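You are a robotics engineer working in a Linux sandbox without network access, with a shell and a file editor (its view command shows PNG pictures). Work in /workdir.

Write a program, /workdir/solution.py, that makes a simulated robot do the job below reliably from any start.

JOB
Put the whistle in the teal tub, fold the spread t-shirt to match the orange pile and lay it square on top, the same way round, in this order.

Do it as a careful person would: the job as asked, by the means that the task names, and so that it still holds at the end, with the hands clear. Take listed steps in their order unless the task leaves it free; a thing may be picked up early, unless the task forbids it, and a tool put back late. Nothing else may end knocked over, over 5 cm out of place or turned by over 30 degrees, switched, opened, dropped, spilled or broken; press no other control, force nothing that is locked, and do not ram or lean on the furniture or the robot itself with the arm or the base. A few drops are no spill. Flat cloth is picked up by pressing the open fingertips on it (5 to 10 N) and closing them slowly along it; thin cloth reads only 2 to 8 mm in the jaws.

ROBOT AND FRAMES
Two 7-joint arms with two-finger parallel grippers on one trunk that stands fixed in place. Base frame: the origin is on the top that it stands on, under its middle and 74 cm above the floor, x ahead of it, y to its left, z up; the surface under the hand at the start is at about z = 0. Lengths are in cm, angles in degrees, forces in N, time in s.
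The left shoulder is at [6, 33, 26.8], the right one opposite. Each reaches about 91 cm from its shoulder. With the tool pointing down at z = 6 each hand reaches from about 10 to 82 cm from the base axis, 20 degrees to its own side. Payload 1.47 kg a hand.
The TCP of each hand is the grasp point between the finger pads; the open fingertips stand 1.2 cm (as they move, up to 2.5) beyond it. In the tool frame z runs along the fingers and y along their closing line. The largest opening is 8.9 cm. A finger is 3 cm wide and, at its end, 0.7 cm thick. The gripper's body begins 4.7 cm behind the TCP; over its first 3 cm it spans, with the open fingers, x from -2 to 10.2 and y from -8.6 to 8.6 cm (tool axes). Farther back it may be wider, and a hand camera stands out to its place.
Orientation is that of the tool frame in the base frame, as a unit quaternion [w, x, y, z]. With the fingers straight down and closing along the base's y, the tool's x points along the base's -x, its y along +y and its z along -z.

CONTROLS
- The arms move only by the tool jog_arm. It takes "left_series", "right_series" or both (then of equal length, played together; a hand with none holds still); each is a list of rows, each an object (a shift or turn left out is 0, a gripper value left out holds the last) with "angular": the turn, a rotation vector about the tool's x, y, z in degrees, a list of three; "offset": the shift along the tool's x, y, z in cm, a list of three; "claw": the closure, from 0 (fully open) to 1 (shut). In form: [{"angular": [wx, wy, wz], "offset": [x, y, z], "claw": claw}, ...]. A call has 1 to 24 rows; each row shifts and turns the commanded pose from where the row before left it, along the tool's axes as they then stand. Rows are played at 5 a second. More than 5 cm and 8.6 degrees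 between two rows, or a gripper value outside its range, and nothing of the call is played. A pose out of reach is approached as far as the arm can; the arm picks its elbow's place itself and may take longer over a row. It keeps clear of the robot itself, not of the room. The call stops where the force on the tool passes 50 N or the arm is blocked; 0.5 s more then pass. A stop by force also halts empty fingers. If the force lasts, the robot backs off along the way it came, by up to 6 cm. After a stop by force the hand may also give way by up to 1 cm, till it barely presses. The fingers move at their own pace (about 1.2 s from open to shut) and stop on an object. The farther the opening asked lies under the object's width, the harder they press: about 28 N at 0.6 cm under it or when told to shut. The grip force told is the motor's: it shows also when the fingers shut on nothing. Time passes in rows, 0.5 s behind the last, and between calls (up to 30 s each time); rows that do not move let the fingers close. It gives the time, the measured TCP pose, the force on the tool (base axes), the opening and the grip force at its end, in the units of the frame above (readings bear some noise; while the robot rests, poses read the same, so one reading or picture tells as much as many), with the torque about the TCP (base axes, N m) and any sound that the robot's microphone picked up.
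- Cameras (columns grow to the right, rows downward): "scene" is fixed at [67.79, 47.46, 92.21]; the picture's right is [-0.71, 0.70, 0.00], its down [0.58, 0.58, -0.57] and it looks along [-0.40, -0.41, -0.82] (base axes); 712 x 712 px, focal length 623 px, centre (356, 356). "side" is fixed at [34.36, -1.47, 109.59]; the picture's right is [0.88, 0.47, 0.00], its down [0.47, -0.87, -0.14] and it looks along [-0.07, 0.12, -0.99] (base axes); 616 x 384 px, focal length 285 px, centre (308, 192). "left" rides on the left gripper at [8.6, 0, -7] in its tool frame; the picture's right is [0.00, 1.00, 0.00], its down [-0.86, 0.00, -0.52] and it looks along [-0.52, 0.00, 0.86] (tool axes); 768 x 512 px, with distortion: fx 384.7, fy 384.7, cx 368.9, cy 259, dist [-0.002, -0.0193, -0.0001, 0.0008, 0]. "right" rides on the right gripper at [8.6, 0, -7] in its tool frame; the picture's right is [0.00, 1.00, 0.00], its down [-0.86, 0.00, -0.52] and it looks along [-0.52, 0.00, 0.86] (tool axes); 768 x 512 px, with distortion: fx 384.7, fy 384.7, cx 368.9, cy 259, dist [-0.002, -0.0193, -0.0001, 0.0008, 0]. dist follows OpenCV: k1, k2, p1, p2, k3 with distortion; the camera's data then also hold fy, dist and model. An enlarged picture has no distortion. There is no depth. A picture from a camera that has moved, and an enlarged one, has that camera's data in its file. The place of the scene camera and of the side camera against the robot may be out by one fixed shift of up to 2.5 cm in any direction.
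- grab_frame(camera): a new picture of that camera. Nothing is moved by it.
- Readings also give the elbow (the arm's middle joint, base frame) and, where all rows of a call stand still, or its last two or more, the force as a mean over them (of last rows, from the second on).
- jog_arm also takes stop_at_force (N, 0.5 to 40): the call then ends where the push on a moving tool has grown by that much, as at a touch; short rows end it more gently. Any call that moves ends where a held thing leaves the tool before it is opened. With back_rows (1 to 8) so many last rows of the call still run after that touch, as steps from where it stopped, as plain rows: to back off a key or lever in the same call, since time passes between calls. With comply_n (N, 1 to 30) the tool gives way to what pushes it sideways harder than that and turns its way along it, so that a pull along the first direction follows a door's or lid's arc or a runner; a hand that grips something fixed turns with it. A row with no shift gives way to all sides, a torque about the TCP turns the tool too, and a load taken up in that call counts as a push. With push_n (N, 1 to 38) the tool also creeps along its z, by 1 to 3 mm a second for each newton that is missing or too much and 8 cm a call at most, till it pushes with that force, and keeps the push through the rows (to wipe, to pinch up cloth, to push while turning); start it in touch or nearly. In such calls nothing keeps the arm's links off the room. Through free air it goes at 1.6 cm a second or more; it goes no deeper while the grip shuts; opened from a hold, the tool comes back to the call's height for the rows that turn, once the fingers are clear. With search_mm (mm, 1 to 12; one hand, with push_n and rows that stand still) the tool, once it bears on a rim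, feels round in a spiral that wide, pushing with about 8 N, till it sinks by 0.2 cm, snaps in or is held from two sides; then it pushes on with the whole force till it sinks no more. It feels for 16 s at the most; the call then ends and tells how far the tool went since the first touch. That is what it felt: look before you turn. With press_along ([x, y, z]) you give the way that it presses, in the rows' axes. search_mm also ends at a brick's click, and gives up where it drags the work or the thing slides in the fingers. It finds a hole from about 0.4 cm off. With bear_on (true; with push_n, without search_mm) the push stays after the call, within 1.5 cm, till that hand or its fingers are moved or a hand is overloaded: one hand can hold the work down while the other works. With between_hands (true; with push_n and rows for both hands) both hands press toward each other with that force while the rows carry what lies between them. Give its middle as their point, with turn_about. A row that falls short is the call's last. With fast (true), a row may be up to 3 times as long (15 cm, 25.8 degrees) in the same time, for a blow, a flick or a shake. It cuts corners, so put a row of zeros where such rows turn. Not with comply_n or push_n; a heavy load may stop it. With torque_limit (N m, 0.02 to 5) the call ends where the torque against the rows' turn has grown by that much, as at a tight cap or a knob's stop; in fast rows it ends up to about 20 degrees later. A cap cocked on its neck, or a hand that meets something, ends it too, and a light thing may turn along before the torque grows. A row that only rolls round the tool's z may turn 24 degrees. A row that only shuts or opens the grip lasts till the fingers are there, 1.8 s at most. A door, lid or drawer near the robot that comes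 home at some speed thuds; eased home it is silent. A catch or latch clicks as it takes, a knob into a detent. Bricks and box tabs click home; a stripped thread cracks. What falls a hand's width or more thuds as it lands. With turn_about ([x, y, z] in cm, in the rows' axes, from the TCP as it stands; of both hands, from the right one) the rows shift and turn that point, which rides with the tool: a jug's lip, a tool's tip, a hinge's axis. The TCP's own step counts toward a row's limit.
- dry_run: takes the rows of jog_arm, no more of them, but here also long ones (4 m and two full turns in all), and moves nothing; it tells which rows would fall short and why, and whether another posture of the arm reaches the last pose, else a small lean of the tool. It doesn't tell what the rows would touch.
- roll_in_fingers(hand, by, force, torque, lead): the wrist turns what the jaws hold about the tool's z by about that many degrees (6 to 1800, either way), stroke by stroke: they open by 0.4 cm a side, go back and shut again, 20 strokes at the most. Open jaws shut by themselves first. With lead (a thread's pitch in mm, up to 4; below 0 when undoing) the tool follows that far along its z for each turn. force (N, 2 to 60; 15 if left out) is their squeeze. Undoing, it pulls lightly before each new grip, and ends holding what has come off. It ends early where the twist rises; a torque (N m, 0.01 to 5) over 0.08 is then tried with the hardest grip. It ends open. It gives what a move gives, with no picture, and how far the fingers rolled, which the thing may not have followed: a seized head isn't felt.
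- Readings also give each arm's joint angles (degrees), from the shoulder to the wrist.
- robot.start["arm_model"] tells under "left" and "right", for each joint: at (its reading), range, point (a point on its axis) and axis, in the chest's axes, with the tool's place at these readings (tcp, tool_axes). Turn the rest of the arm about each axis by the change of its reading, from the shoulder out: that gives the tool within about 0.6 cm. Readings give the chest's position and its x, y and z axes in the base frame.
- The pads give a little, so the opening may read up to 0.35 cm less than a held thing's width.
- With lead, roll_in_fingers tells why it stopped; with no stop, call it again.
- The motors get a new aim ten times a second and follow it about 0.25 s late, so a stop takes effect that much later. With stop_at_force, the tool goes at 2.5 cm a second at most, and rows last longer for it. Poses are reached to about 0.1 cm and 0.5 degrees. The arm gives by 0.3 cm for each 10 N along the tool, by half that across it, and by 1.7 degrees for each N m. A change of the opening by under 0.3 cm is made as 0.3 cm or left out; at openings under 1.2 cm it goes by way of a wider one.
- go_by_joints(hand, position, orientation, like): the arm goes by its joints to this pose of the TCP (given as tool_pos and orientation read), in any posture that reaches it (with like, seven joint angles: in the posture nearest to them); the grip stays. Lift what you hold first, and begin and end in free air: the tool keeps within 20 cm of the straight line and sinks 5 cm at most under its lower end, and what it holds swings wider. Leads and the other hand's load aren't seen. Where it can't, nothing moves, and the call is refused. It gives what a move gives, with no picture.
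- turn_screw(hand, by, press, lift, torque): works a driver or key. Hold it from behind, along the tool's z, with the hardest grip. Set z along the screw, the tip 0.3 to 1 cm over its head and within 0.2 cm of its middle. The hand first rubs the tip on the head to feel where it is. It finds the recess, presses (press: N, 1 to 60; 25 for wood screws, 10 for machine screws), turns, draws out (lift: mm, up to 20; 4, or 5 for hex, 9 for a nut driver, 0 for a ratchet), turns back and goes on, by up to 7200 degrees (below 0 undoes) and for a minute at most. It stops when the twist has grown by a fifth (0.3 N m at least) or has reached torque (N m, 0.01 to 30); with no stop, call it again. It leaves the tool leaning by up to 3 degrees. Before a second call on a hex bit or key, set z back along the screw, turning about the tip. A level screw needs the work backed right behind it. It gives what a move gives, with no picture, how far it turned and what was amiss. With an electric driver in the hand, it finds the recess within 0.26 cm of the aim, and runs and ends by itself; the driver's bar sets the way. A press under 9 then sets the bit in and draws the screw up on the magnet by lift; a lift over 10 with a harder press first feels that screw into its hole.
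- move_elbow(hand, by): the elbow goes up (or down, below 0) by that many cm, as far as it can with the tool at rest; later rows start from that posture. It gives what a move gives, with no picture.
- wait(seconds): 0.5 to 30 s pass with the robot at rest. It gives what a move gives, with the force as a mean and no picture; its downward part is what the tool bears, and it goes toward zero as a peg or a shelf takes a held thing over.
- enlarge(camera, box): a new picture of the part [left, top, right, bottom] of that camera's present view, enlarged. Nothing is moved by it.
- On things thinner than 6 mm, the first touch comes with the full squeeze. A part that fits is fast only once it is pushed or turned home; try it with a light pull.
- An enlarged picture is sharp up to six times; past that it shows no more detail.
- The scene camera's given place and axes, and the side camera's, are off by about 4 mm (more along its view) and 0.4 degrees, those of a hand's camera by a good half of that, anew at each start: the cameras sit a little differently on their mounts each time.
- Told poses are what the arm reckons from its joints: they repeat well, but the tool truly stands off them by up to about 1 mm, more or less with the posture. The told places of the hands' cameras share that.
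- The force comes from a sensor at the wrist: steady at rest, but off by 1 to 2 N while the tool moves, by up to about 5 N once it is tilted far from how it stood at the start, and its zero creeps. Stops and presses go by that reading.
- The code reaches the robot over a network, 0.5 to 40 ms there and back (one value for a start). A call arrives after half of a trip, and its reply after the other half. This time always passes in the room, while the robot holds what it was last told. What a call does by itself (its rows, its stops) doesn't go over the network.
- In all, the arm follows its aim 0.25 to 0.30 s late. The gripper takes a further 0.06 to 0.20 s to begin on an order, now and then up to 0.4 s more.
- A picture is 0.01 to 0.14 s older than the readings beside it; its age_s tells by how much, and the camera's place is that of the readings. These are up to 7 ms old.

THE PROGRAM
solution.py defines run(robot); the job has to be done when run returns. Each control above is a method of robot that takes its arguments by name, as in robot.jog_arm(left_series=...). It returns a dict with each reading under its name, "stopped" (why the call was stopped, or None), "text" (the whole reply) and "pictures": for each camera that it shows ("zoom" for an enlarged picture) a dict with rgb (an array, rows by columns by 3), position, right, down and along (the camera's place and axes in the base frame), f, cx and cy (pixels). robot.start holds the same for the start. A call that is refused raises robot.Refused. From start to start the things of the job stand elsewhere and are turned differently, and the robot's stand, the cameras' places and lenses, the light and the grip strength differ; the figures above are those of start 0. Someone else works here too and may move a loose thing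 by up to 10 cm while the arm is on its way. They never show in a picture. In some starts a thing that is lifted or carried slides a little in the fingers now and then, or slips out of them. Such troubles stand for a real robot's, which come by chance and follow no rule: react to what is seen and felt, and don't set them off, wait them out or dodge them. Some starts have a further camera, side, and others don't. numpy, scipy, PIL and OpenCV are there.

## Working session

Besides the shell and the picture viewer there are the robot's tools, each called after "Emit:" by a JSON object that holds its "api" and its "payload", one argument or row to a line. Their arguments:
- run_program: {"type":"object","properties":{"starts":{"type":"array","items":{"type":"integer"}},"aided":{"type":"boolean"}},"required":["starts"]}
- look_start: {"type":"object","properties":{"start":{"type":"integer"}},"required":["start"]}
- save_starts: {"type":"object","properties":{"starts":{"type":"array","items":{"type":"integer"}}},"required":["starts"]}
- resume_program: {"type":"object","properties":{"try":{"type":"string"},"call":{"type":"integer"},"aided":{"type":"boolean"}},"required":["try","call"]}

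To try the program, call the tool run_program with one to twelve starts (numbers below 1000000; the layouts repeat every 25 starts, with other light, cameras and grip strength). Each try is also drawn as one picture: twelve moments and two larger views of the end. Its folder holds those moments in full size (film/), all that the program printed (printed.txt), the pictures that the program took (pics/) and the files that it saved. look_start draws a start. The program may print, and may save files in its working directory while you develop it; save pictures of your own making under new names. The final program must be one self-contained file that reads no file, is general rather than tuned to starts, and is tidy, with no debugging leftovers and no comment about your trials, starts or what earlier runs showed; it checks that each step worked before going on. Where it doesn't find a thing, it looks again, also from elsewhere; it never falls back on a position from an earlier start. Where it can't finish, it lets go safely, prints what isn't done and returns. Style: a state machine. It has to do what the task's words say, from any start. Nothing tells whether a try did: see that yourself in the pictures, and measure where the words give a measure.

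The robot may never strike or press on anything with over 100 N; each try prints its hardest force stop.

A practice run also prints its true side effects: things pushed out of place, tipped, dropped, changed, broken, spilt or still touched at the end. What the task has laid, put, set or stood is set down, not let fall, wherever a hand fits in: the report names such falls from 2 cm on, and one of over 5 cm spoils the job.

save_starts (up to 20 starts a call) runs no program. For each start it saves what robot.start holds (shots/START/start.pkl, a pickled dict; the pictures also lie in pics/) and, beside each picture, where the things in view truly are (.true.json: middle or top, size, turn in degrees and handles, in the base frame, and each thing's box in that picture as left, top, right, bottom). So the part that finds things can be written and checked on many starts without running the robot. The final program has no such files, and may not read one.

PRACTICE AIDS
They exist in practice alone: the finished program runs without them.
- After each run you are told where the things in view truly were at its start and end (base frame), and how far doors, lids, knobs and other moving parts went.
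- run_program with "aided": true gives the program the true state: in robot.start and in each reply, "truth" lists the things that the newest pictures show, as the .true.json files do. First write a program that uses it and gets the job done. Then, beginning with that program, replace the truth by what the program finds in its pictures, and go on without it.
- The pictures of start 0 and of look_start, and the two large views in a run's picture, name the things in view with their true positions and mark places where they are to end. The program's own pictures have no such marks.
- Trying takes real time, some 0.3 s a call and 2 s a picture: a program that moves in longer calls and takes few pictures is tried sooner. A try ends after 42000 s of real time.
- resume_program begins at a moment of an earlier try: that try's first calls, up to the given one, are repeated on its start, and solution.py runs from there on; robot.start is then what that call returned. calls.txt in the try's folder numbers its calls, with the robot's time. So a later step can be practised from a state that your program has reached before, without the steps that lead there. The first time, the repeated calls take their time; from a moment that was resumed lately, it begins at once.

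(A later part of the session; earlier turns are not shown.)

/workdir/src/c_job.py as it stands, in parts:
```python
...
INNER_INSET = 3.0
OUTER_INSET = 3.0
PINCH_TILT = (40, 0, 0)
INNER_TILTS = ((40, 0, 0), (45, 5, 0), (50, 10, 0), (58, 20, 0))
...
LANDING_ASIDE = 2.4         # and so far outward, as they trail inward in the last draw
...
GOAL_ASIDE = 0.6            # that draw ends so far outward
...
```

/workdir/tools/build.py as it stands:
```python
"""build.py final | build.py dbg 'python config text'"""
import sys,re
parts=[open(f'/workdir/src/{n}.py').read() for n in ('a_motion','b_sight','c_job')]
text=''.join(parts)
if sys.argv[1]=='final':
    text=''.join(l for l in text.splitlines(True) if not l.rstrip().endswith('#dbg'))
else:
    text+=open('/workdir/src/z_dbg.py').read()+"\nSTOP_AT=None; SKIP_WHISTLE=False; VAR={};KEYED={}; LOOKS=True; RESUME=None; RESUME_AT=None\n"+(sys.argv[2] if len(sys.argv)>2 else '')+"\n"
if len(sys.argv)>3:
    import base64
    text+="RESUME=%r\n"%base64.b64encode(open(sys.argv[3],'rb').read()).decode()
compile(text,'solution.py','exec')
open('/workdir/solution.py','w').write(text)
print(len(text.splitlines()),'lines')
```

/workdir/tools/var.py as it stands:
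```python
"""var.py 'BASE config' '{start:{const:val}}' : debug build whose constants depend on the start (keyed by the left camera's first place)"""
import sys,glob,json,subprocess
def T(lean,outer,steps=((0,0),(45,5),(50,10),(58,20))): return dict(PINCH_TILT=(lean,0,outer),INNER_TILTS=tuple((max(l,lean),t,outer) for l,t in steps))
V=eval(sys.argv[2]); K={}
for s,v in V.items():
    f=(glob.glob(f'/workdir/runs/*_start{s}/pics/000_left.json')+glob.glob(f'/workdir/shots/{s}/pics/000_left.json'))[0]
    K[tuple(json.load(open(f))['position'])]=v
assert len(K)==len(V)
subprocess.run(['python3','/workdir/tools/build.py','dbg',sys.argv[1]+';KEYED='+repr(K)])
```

View /workdir/view/j.png

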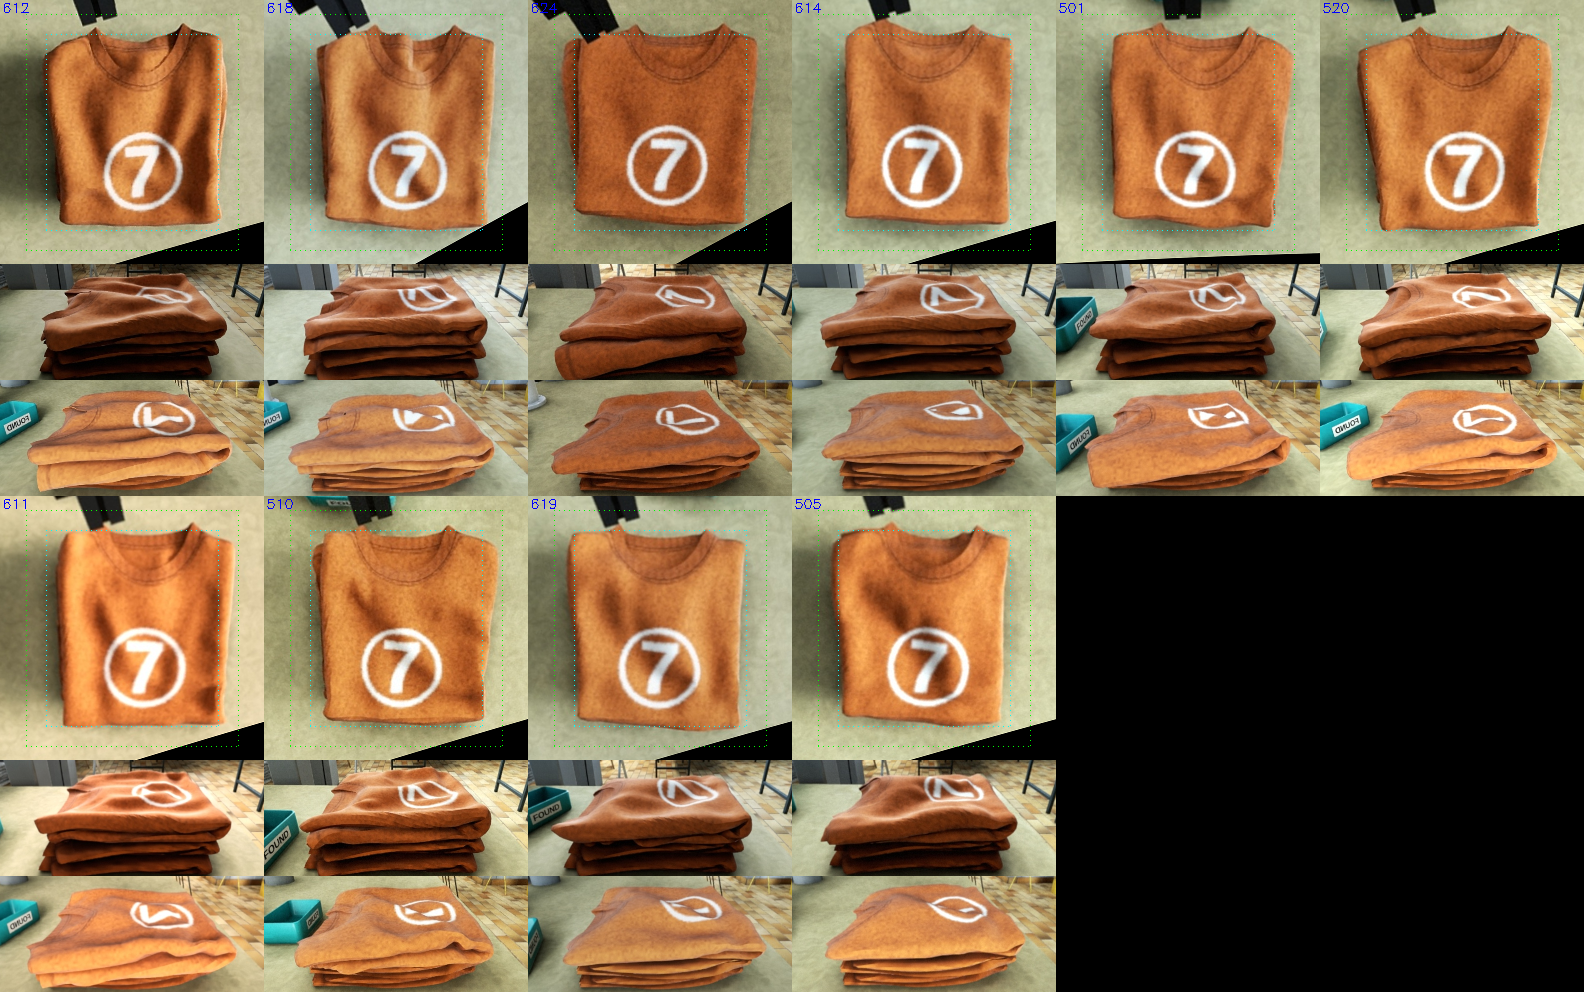

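```bash
cd /workdir; cat > /tmp/v.txt <<'E'
{**{s:dict(TAG='W1',INNER_INSET=5.0,OUTER_INSET=5.0,PINCH_TILT=(45,0,8),INNER_TILTS=((55,0,20),(55,10,20),(58,20,20)),LANDING_ASIDE=1.6,GOAL_ASIDE=0.3) for s in (612,624,510,516)},
 **{s:dict(TAG='W2',INNER_INSET=4.0,OUTER_INSET=4.0,PINCH_TILT=(40,0,3),INNER_TILTS=((55,0,20),(55,10,20),(58,20,20)),LANDING_ASIDE=2.0,GOAL_ASIDE=0.5) for s in (618,501,520)},
 **{s:dict(TAG='W3',INNER_INSET=5.3,OUTER_INSET=5.7,PINCH_TILT=(45,0,13),INNER_TILTS=((50,0,18),(50,10,18),(58,20,18)),LANDING_ASIDE=1.4,GOAL_ASIDE=0.3) for s in (619,505)},
 **{s:dict(TAG='W4',PINCH_TILT=(40,0,0),INNER_TILTS=((58,0,20),(58,10,20),(58,20,20)),LANDING_ASIDE=2.6,GOAL_ASIDE=0.9) for s in (614,611,621)}}
E
python3 tools/var.py 'SKIP_WHISTLE=True;FOLD_INSET=0.9' "$(cat /tmp/v.txt)"
```

```text
1363 lines
```

Emit:
{"api": "run_program", "payload": {
  "starts": [612,624,510,516,618,501,520,619,505,614,611,621]
}}

```text
start 612: the program ran to its end; ended at 111 s after 78 calls; force stops 0; side effects: none; picture: runs/021_start612/film.png
truly, at the start (base frame, cm): whistle middle [19.2, -30.1, 0.9], turned -56.0 degrees; teal tub top [19.5, 38.6, 0.4], turned 107.0 degrees; orange t-shirt middle [36.8, 1.6, 0.2], its own corners (two of the hem, then the upper outer ends) [[63.7, -15.3, 0.2], [61.8, 21.2, 0.3], [22.8, 28.4, 0.3], [25.5, -26.4, 0.3]], the middle of its top edge [14.4, 0.5, 0.2], 100% lying open; folded orange t-shirt middle [45.5, 45.3, 3.1], turned 91.0 degrees; folded orange t-shirt middle [44.7, 44.8, 1.0], turned 89.0 degrees; teal tub middle [19.5, 38.6, 2.0], turned 107.0 degrees
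truly, at the end (base frame, cm): whistle middle [19.2, -30.1, 0.9], turned -56.0 degrees; teal tub top [19.5, 38.6, 0.4], turned 107.0 degrees; orange t-shirt middle [45.3, 45.7, 5.6], its own corners (two of the hem, then the upper outer ends) [[33.4, 39.1, 4.7], [35.0, 47.3, 4.8], [39.6, 41.5, 5.9], [40.3, 42.8, 4.7]], the middle of its top edge [33.8, 47.1, 4.2], 27% lying open; folded orange t-shirt middle [45.6, 45.3, 3.1], turned 91.0 degrees; folded orange t-shirt middle [44.7, 44.8, 1.0], turned 89.0 degrees; teal tub middle [19.5, 38.6, 2.0], turned 107.0 degrees
Not done: the whistle is not in the tub.

start 624: the program ran to its end; ended at 117 s after 81 calls; force stops 0; side effects: none; picture: runs/021_start624/film.png
truly, at the start (base frame, cm): whistle middle [11.9, -18.5, 0.9], turned -73.0 degrees; teal tub top [13.7, 54.1, 0.4], turned 60.0 degrees; orange t-shirt middle [33.6, 9.0, 0.2], its own corners (two of the hem, then the upper outer ends) [[58.7, -10.3, 0.2], [60.3, 26.1, 0.3], [22.1, 37.0, 0.3], [19.7, -17.8, 0.3]], the middle of its top edge [11.2, 10.0, 0.2], 100% lying open; folded orange t-shirt middle [45.5, 55.3, 3.1], turned 91.0 degrees; folded orange t-shirt middle [44.7, 54.8, 1.0], turned 89.0 degrees; teal tub middle [13.7, 54.1, 2.0], turned 60.0 degrees
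truly, at the end (base frame, cm): whistle middle [11.9, -18.5, 0.9], turned -73.0 degrees; teal tub top [13.7, 54.1, 0.4], turned 60.0 degrees; orange t-shirt middle [45.6, 55.2, 5.5], its own corners (two of the hem, then the upper outer ends) [[34.3, 53.1, 5.3], [34.0, 59.7, 5.0], [41.4, 50.6, 5.4], [40.7, 54.1, 4.9]], the middle of its top edge [33.6, 55.9, 5.0], 26% lying open; folded orange t-shirt middle [45.6, 55.3, 3.1], turned 91.0 degrees; folded orange t-shirt middle [44.7, 54.8, 1.0], turned 89.0 degrees; teal tub middle [13.7, 54.1, 2.0], turned 60.0 degrees
Not done: the whistle is not in the tub.

start 510: the program ran to its end; ended at 116 s after 79 calls; force stops 0; side effects: none; picture: runs/021_start510/film.png
truly, at the start (base frame, cm): whistle middle [41.6, -30.4, 0.9], turned 39.0 degrees; teal tub top [25.0, 38.5, 0.4], turned 89.0 degrees; orange t-shirt middle [33.1, -4.4, 0.2], its own corners (two of the hem, then the upper outer ends) [[59.2, -22.5, 0.2], [59.0, 14.0, 0.3], [20.3, 23.0, 0.3], [20.6, -31.9, 0.3]], the middle of its top edge [10.7, -4.5, 0.2], 100% lying open; folded orange t-shirt middle [45.5, 45.3, 3.1], turned 91.0 degrees; folded orange t-shirt middle [44.7, 44.8, 1.0], turned 89.0 degrees; teal tub middle [25.0, 38.5, 2.0], turned 89.0 degrees
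truly, at the end (base frame, cm): whistle middle [41.6, -30.4, 0.9], turned 39.0 degrees; teal tub top [25.0, 38.5, 0.4], turned 89.0 degrees; orange t-shirt middle [45.9, 45.3, 5.6], its own corners (two of the hem, then the upper outer ends) [[33.7, 41.3, 4.8], [34.5, 47.8, 4.6], [41.3, 48.2, 5.5], [40.6, 49.7, 6.3]], the middle of its top edge [33.9, 45.7, 4.7], 26% lying open; folded orange t-shirt middle [45.5, 45.3, 3.1], turned 91.0 degrees; folded orange t-shirt middle [44.7, 44.8, 1.0], turned 89.0 degrees; teal tub middle [25.0, 38.5, 2.0], turned 89.0 degrees
Not done: the whistle is not in the tub.

start 516: the program ran to its end; ended at 130 s after 89 calls; force stops 0; side effects: none; picture: runs/021_start516/film.png
truly, at the start (base frame, cm): whistle middle [37.8, 27.3, 0.9], turned -135.0 degrees; teal tub top [39.6, -58.1, 0.4], turned -77.0 degrees; orange t-shirt middle [31.4, -6.7, 0.2], its own corners (two of the hem, then the upper outer ends) [[5.2, 11.1, 0.2], [5.7, -25.3, 0.3], [44.5, -33.9, 0.3], [43.7, 21.0, 0.3]], the middle of its top edge [53.8, -6.3, 0.2], 100% lying open; teal tub middle [39.6, -58.1, 2.0], turned -77.0 degrees; folded orange t-shirt middle [14.5, -55.3, 3.1], turned -89.0 degrees; folded orange t-shirt middle [15.3, -54.8, 1.0], turned -91.0 degrees
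truly, at the end (base frame, cm): whistle middle [37.8, 27.3, 0.9], turned -135.0 degrees; teal tub top [39.6, -58.1, 0.4], turned -77.0 degrees; orange t-shirt middle [14.3, -54.7, 5.3], its own corners (two of the hem, then the upper outer ends) [[24.8, -46.6, 5.2], [26.6, -60.5, 4.9], [18.0, -50.4, 5.5], [20.2, -51.4, 4.7]], the middle of its top edge [26.8, -55.9, 4.7], 28% lying open; folded orange t-shirt middle [14.4, -55.3, 3.1], turned -89.0 degrees; folded orange t-shirt middle [15.3, -54.8, 1.0], turned -91.0 degrees; teal tub middle [39.6, -58.1, 2.0], turned -77.0 degrees
Not done: the whistle is not in the tub.

start 618: the program ran to its end; ended at 113 s after 79 calls; force stops 0; side effects: none; picture: runs/021_start618/film.png
truly, at the start (base frame, cm): whistle middle [32.4, -18.5, 0.9], turned -122.0 degrees; teal tub top [15.7, 46.0, 0.4], turned 105.0 degrees; orange t-shirt middle [35.1, 9.0, 0.2], its own corners (two of the hem, then the upper outer ends) [[62.8, -6.5, 0.2], [59.1, 29.8, 0.3], [19.7, 35.0, 0.3], [25.3, -19.6, 0.3]], the middle of its top edge [12.8, 6.7, 0.2], 100% lying open; folded orange t-shirt middle [45.5, 55.3, 3.1], turned 91.0 degrees; folded orange t-shirt middle [44.7, 54.8, 1.0], turned 89.0 degrees; teal tub middle [15.7, 46.0, 2.0], turned 105.0 degrees
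truly, at the end (base frame, cm): whistle middle [32.4, -18.5, 0.9], turned -122.0 degrees; teal tub top [15.7, 46.0, 0.4], turned 105.0 degrees; orange t-shirt middle [45.5, 55.3, 5.7], its own corners (two of the hem, then the upper outer ends) [[33.5, 50.9, 4.4], [35.4, 59.2, 5.3], [39.6, 50.8, 5.8], [39.2, 55.1, 6.2]], the middle of its top edge [33.7, 54.9, 4.1], 26% lying open; folded orange t-shirt middle [45.6, 55.3, 3.1], turned 91.0 degrees; folded orange t-shirt middle [44.7, 54.8, 1.0], turned 89.0 degrees; teal tub middle [15.7, 46.0, 2.0], turned 105.0 degrees
Not done: the whistle is not in the tub.

start 501: the program ran to its end; ended at 121 s after 80 calls; force stops 0; side effects: none; picture: runs/021_start501/film.png
truly, at the start (base frame, cm): whistle middle [28.8, -39.4, 0.9], turned -95.0 degrees; teal tub top [23.4, 35.2, 0.4], turned 95.0 degrees; orange t-shirt middle [36.6, -8.7, 0.2], its own corners (two of the hem, then the upper outer ends) [[63.7, -25.2, 0.2], [61.3, 11.2, 0.3], [22.1, 17.9, 0.3], [25.8, -36.9, 0.3]], the middle of its top edge [14.2, -10.1, 0.2], 100% lying open; folded orange t-shirt middle [45.5, 35.3, 3.1], turned 91.0 degrees; folded orange t-shirt middle [44.7, 34.8, 1.0], turned 89.0 degrees
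truly, at the end (base frame, cm): whistle middle [28.8, -39.4, 0.9], turned -95.0 degrees; teal tub top [23.4, 35.2, 0.4], turned 95.0 degrees; orange t-shirt middle [45.5, 35.6, 5.7], its own corners (two of the hem, then the upper outer ends) [[33.7, 30.6, 4.8], [34.0, 40.4, 4.9], [41.3, 35.4, 5.7], [41.1, 38.7, 6.3]], the middle of its top edge [33.6, 35.8, 4.3], 26% lying open; folded orange t-shirt middle [45.5, 35.3, 3.1], turned 91.0 degrees; folded orange t-shirt middle [44.7, 34.8, 1.0], turned 89.0 degrees; teal tub middle [23.4, 35.2, 2.0], turned 95.0 degrees
Not done: the whistle is not in the tub.

start 520: the program ran to its end; ended at 113 s after 80 calls; force stops 0; side effects: none; picture: runs/021_start520/film.png
truly, at the start (base frame, cm): whistle middle [37.7, -31.5, 0.9], turned -43.0 degrees; teal tub top [21.6, 39.2, 0.4], turned 112.0 degrees; orange t-shirt middle [36.4, 2.0, 0.2], its own corners (two of the hem, then the upper outer ends) [[63.3, -14.7, 0.2], [61.3, 21.7, 0.3], [22.2, 28.7, 0.3], [25.3, -26.1, 0.3]], the middle of its top edge [14.0, 0.8, 0.2], 100% lying open; folded orange t-shirt middle [45.5, 45.3, 3.1], turned 91.0 degrees; folded orange t-shirt middle [44.7, 44.8, 1.0], turned 89.0 degrees; teal tub middle [21.6, 39.2, 2.0], turned 112.0 degrees
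truly, at the end (base frame, cm): whistle middle [37.7, -31.5, 0.9], turned -43.0 degrees; teal tub top [21.6, 39.2, 0.4], turned 112.0 degrees; orange t-shirt middle [45.5, 45.2, 5.6], its own corners (two of the hem, then the upper outer ends) [[34.6, 36.3, 4.6], [34.9, 46.8, 5.0], [39.9, 41.3, 5.5], [39.3, 44.9, 5.8]], the middle of its top edge [33.8, 46.4, 4.2], 27% lying open; folded orange t-shirt middle [45.6, 45.3, 3.1], turned 91.0 degrees; folded orange t-shirt middle [44.7, 44.8, 1.0], turned 89.0 degrees; teal tub middle [21.6, 39.2, 2.0], turned 112.0 degrees
Not done: the whistle is not in the tub.

start 619: the program ran to its end; ended at 113 s after 79 calls; force stops 0; side effects: none; picture: runs/021_start619/film.png
truly, at the start (base frame, cm): whistle middle [48.3, -39.6, 0.9], turned 171.0 degrees; teal tub top [21.4, 48.5, 0.4], turned 70.0 degrees; orange t-shirt middle [33.4, -0.8, 0.2], its own corners (two of the hem, then the upper outer ends) [[58.9, -19.7, 0.2], [59.8, 16.8, 0.3], [21.4, 27.0, 0.3], [20.0, -27.9, 0.3]], the middle of its top edge [11.0, -0.2, 0.2], 100% lying open; folded orange t-shirt middle [45.5, 45.3, 3.1], turned 91.0 degrees; folded orange t-shirt middle [44.7, 44.8, 1.0], turned 89.0 degrees; teal tub middle [21.4, 48.5, 2.0], turned 70.0 degrees
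truly, at the end (base frame, cm): whistle middle [48.3, -39.6, 0.9], turned 171.0 degrees; teal tub top [21.4, 48.5, 0.4], turned 70.0 degrees; orange t-shirt middle [46.2, 45.7, 5.9], its own corners (two of the hem, then the upper outer ends) [[35.4, 40.7, 4.3], [34.3, 52.4, 5.2], [40.6, 41.8, 6.6], [41.3, 49.7, 7.5]], the middle of its top edge [34.7, 45.7, 4.4], 26% lying open; folded orange t-shirt middle [45.6, 45.3, 3.1], turned 91.0 degrees; folded orange t-shirt middle [44.7, 44.8, 1.0], turned 89.0 degrees; teal tub middle [21.4, 48.5, 2.0], turned 70.0 degrees
Not done: the whistle is not in the tub.

start 505: the program ran to its end; ended at 117 s after 78 calls; force stops 0; side effects: none; picture: runs/021_start505/film.png
truly, at the start (base frame, cm): whistle middle [47.3, -29.2, 0.9], turned -80.0 degrees; teal tub top [14.4, 46.4, 0.4], turned 76.0 degrees; orange t-shirt middle [30.9, 1.9, 0.2], its own corners (two of the hem, then the upper outer ends) [[58.3, -14.1, 0.2], [55.3, 22.2, 0.3], [16.0, 28.2, 0.3], [20.5, -26.5, 0.3]], the middle of its top edge [8.6, 0.1, 0.2], 100% lying open; folded orange t-shirt middle [45.5, 45.3, 3.1], turned 91.0 degrees; folded orange t-shirt middle [44.7, 44.8, 1.0], turned 89.0 degrees
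truly, at the end (base frame, cm): whistle middle [47.3, -29.2, 0.9], turned -80.0 degrees; teal tub top [14.4, 46.4, 0.4], turned 76.0 degrees; orange t-shirt middle [45.9, 44.8, 5.5], its own corners (two of the hem, then the upper outer ends) [[34.1, 38.7, 4.6], [33.8, 50.8, 4.8], [41.7, 39.7, 5.9], [39.7, 42.9, 5.1]], the middle of its top edge [34.0, 44.7, 4.3], 27% lying open; folded orange t-shirt middle [45.5, 45.3, 3.1], turned 91.0 degrees; folded orange t-shirt middle [44.7, 44.8, 1.0], turned 89.0 degrees; teal tub middle [14.4, 46.4, 2.0], turned 76.0 degrees
Not done: the whistle is not in the tub.

start 614: the program ran to its end; ended at 110 s after 77 calls; force stops 0; side effects: none; picture: runs/021_start614/film.png
truly, at the start (base frame, cm): whistle middle [30.9, -31.8, 0.9], turned -123.0 degrees; teal tub top [15.4, 46.4, 0.4], turned 102.0 degrees; orange t-shirt middle [32.8, -0.4, 0.2], its own corners (two of the hem, then the upper outer ends) [[59.8, -17.0, 0.2], [57.6, 19.4, 0.3], [18.5, 26.3, 0.3], [21.8, -28.5, 0.3]], the middle of its top edge [10.4, -1.7, 0.2], 100% lying open; folded orange t-shirt middle [45.5, 45.3, 3.1], turned 91.0 degrees; folded orange t-shirt middle [44.7, 44.8, 1.0], turned 89.0 degrees; teal tub middle [15.4, 46.4, 2.0], turned 102.0 degrees
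truly, at the end (base frame, cm): whistle middle [30.9, -31.8, 0.9], turned -123.0 degrees; teal tub top [15.4, 46.4, 0.4], turned 102.0 degrees; orange t-shirt middle [45.8, 44.9, 5.6], its own corners (two of the hem, then the upper outer ends) [[33.9, 38.8, 4.7], [35.0, 52.4, 4.9], [41.1, 45.4, 4.6], [40.5, 47.8, 5.5]], the middle of its top edge [34.1, 42.8, 4.7], 27% lying open; folded orange t-shirt middle [45.5, 45.3, 3.1], turned 91.0 degrees; folded orange t-shirt middle [44.7, 44.8, 1.0], turned 89.0 degrees; teal tub middle [15.4, 46.4, 2.0], turned 102.0 degrees
Not done: the whistle is not in the tub.

start 611: the program ran to its end; ended at 118 s after 80 calls; force stops 0; side effects: none; picture: runs/021_start611/film.png
truly, at the start (base frame, cm): whistle middle [39.0, -24.7, 0.9], turned -64.0 degrees; teal tub top [20.2, 38.9, 0.4], turned 103.0 degrees; orange t-shirt middle [31.1, 0.3, 0.2], its own corners (two of the hem, then the upper outer ends) [[58.6, -15.6, 0.2], [55.3, 20.8, 0.3], [16.0, 26.5, 0.3], [20.9, -28.1, 0.3]], the middle of its top edge [8.8, -1.7, 0.2], 100% lying open; folded orange t-shirt middle [45.5, 45.3, 3.1], turned 91.0 degrees; folded orange t-shirt middle [44.7, 44.8, 1.0], turned 89.0 degrees; teal tub middle [20.2, 38.9, 2.0], turned 103.0 degrees
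truly, at the end (base frame, cm): whistle middle [39.0, -24.7, 0.9], turned -64.0 degrees; teal tub top [20.2, 38.9, 0.4], turned 103.0 degrees; orange t-shirt middle [46.1, 45.7, 5.9], its own corners (two of the hem, then the upper outer ends) [[37.6, 35.8, 4.7], [35.3, 52.0, 4.7], [41.8, 41.2, 6.4], [41.8, 45.6, 5.5]], the middle of its top edge [33.5, 46.5, 4.1], 27% lying open; folded orange t-shirt middle [45.6, 45.3, 3.1], turned 91.0 degrees; folded orange t-shirt middle [44.7, 44.8, 1.0], turned 89.0 degrees; teal tub middle [20.2, 38.9, 2.0], turned 103.0 degrees
Not done: the whistle is not in the tub.

start 621: the program ran to its end; ended at 115 s after 79 calls; force stops 0; side effects: none; picture: runs/021_start621/film.png
truly, at the start (base frame, cm): whistle middle [47.5, -23.7, 0.9], turned -59.0 degrees; teal tub top [13.5, 49.6, 0.4], turned 120.0 degrees; orange t-shirt middle [34.6, 6.7, 0.2], its own corners (two of the hem, then the upper outer ends) [[62.1, -9.1, 0.2], [58.8, 27.2, 0.3], [19.5, 32.9, 0.3], [24.5, -21.8, 0.3]], the middle of its top edge [12.3, 4.7, 0.2], 100% lying open; folded orange t-shirt middle [45.5, 55.3, 3.1], turned 91.0 degrees; folded orange t-shirt middle [44.7, 54.8, 1.0], turned 89.0 degrees
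truly, at the end (base frame, cm): whistle middle [47.5, -23.7, 0.9], turned -59.0 degrees; teal tub top [13.5, 49.6, 0.4], turned 120.0 degrees; orange t-shirt middle [46.2, 55.3, 5.6], its own corners (two of the hem, then the upper outer ends) [[34.2, 48.5, 4.6], [35.1, 61.8, 4.6], [42.7, 50.6, 5.6], [39.9, 52.9, 5.0]], the middle of its top edge [34.1, 55.7, 4.3], 26% lying open; folded orange t-shirt middle [45.5, 55.3, 3.1], turned 91.0 degrees; folded orange t-shirt middle [44.7, 54.8, 1.0], turned 89.0 degrees; teal tub middle [13.5, 49.6, 2.0], turned 120.0 degrees
Not done: the whistle is not in the tub.
```

```bash
cd /workdir; python3 tools/meas.py 021; python3 tools/judge.py 021 612 624 510 516 619 505 618 501 520 614 611 621
```

```text
501 max 20.1 mid 19.7 fold 18.7 len 25.9 | in -0.9 out -0.5 near 1.7 far -0.2 | [18.8 19.6 20.6] 0.68 0.65 6.0 W2 
505 max 21.4 mid 18.6 fold 19.8 len 25.5 | in 0.8 out -0.9 near 1.0 far 0.1 | [20.  20.  20.4] 0.69 0.69 6.0 W3 
510 max 20.5 mid 20.1 fold 19.8 len 25.6 | in -0.6 out -0.4 near 0.7 far 0.5 | [19.1 20.1 21.1] 0.8 0.64 6.0 W1 
516 max 22.4 mid 21.7 fold 19.5 len 26.6 | in 1.6 out -0.6 near 2.2 far -0.0 | [19.3 19.9 21.9] 0.67 0.63 16.75 W1 
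520 max 22.6 mid 21.0 fold 18.7 len 25.7 | in 1.2 out -0.2 near 1.2 far 0.1 | [19.1 19.5 19.9] 0.73 0.55 6.0 W2 
611 max 21.6 mid 20.5 fold 19.6 len 26.0 | in -0.2 out 0.3 near 1.0 far 0.6 | [19.4 19.6 20.4] 0.8 0.64 6.0 W4 
612 max 21.2 mid 20.6 fold 18.8 len 25.0 | in -0.6 out 0.3 near 1.1 far -0.4 | [19.4 19.7 19.9] 0.71 0.56 6.0 W1 
614 max 22.6 mid 21.2 fold 19.6 len 25.4 | in 1.8 out -0.7 near 1.0 far -0.0 | [20.1 20.5 20.8] 0.76 0.64 6.0 W4 
618 max 20.8 mid 19.6 fold 18.6 len 25.8 | in -0.9 out 0.1 near 1.1 far 0.3 | [20.2 18.7 18.5] 0.68 0.68 9.5 W2 
619 max 21.6 mid 20.9 fold 19.3 len 24.8 | in 0.3 out -0.2 near 0.0 far 0.4 | [19.5 19.9 19.5] 0.69 0.71 6.0 W3 
621 max 21.3 mid 20.5 fold 19.1 len 25.2 | in 0.4 out -0.6 near 0.2 far 0.6 | [20.  19.8 20.5] 0.73 0.65 7.75 W4 
624 max 20.8 mid 19.9 fold 20.0 len 25.0 | in -0.3 out -0.5 near 0.9 far -0.3 | [19.9 20.4 21.3] 0.71 0.71 9.5 W1 
021 mean [21.41 20.37 19.29 25.52  0.22 -0.31  1.01  0.12] max [22.6 21.7 20.  26.6  1.8  0.3  2.2  0.6]
```

View /workdir/view/j.png

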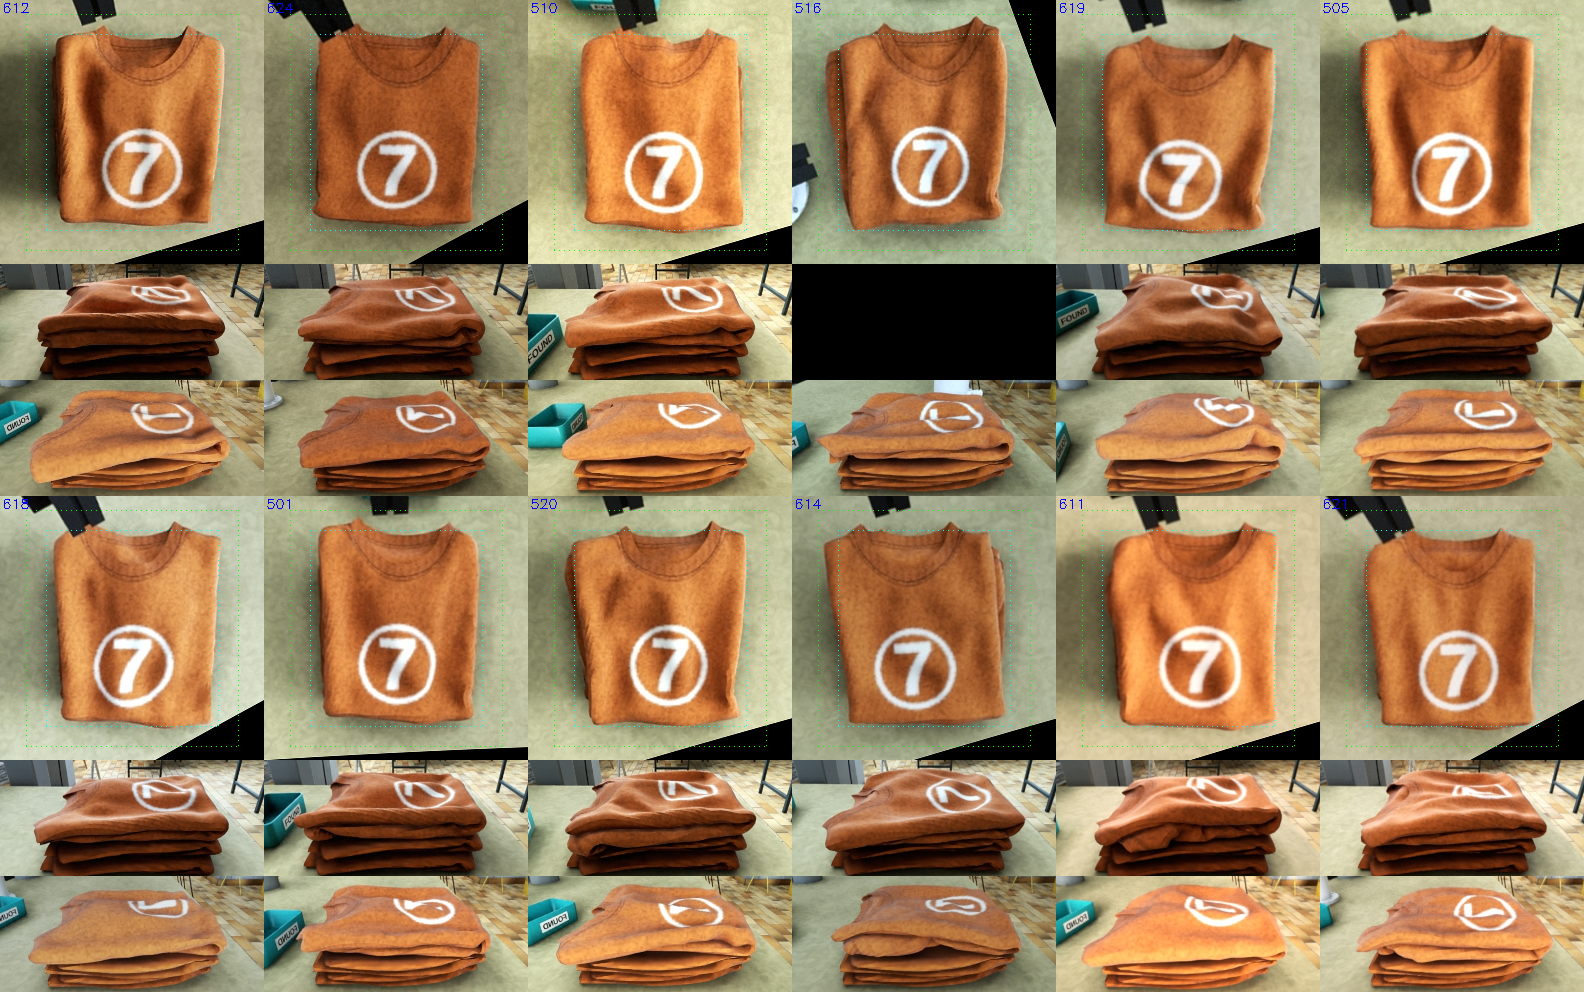

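```bash
cd /workdir && wc -l src/*.py && cat tools/build.py
```

```text
  310 src/a_motion.py
  345 src/b_sight.py
  640 src/c_job.py
   65 src/z_dbg.py
 1360 total
"""build.py final | build.py dbg 'python config text'"""
import sys,re
parts=[open(f'/workdir/src/{n}.py').read() for n in ('a_motion','b_sight','c_job')]
text=''.join(parts)
if sys.argv[1]=='final':
    text=''.join(l for l in text.splitlines(True) if not l.rstrip().endswith('#dbg'))
else:
    text+=open('/workdir/src/z_dbg.py').read()+"\nSTOP_AT=None; SKIP_WHISTLE=False; VAR={};KEYED={}; LOOKS=True; RESUME=None; RESUME_AT=None\n"+(sys.argv[2] if len(sys.argv)>2 else '')+"\n"
if len(sys.argv)>3:
    import base64
    text+="RESUME=%r\n"%base64.b64encode(open(sys.argv[3],'rb').read()).decode()
compile(text,'solution.py','exec')
open('/workdir/solution.py','w').write(text)
print(len(text.splitlines()),'lines')
```

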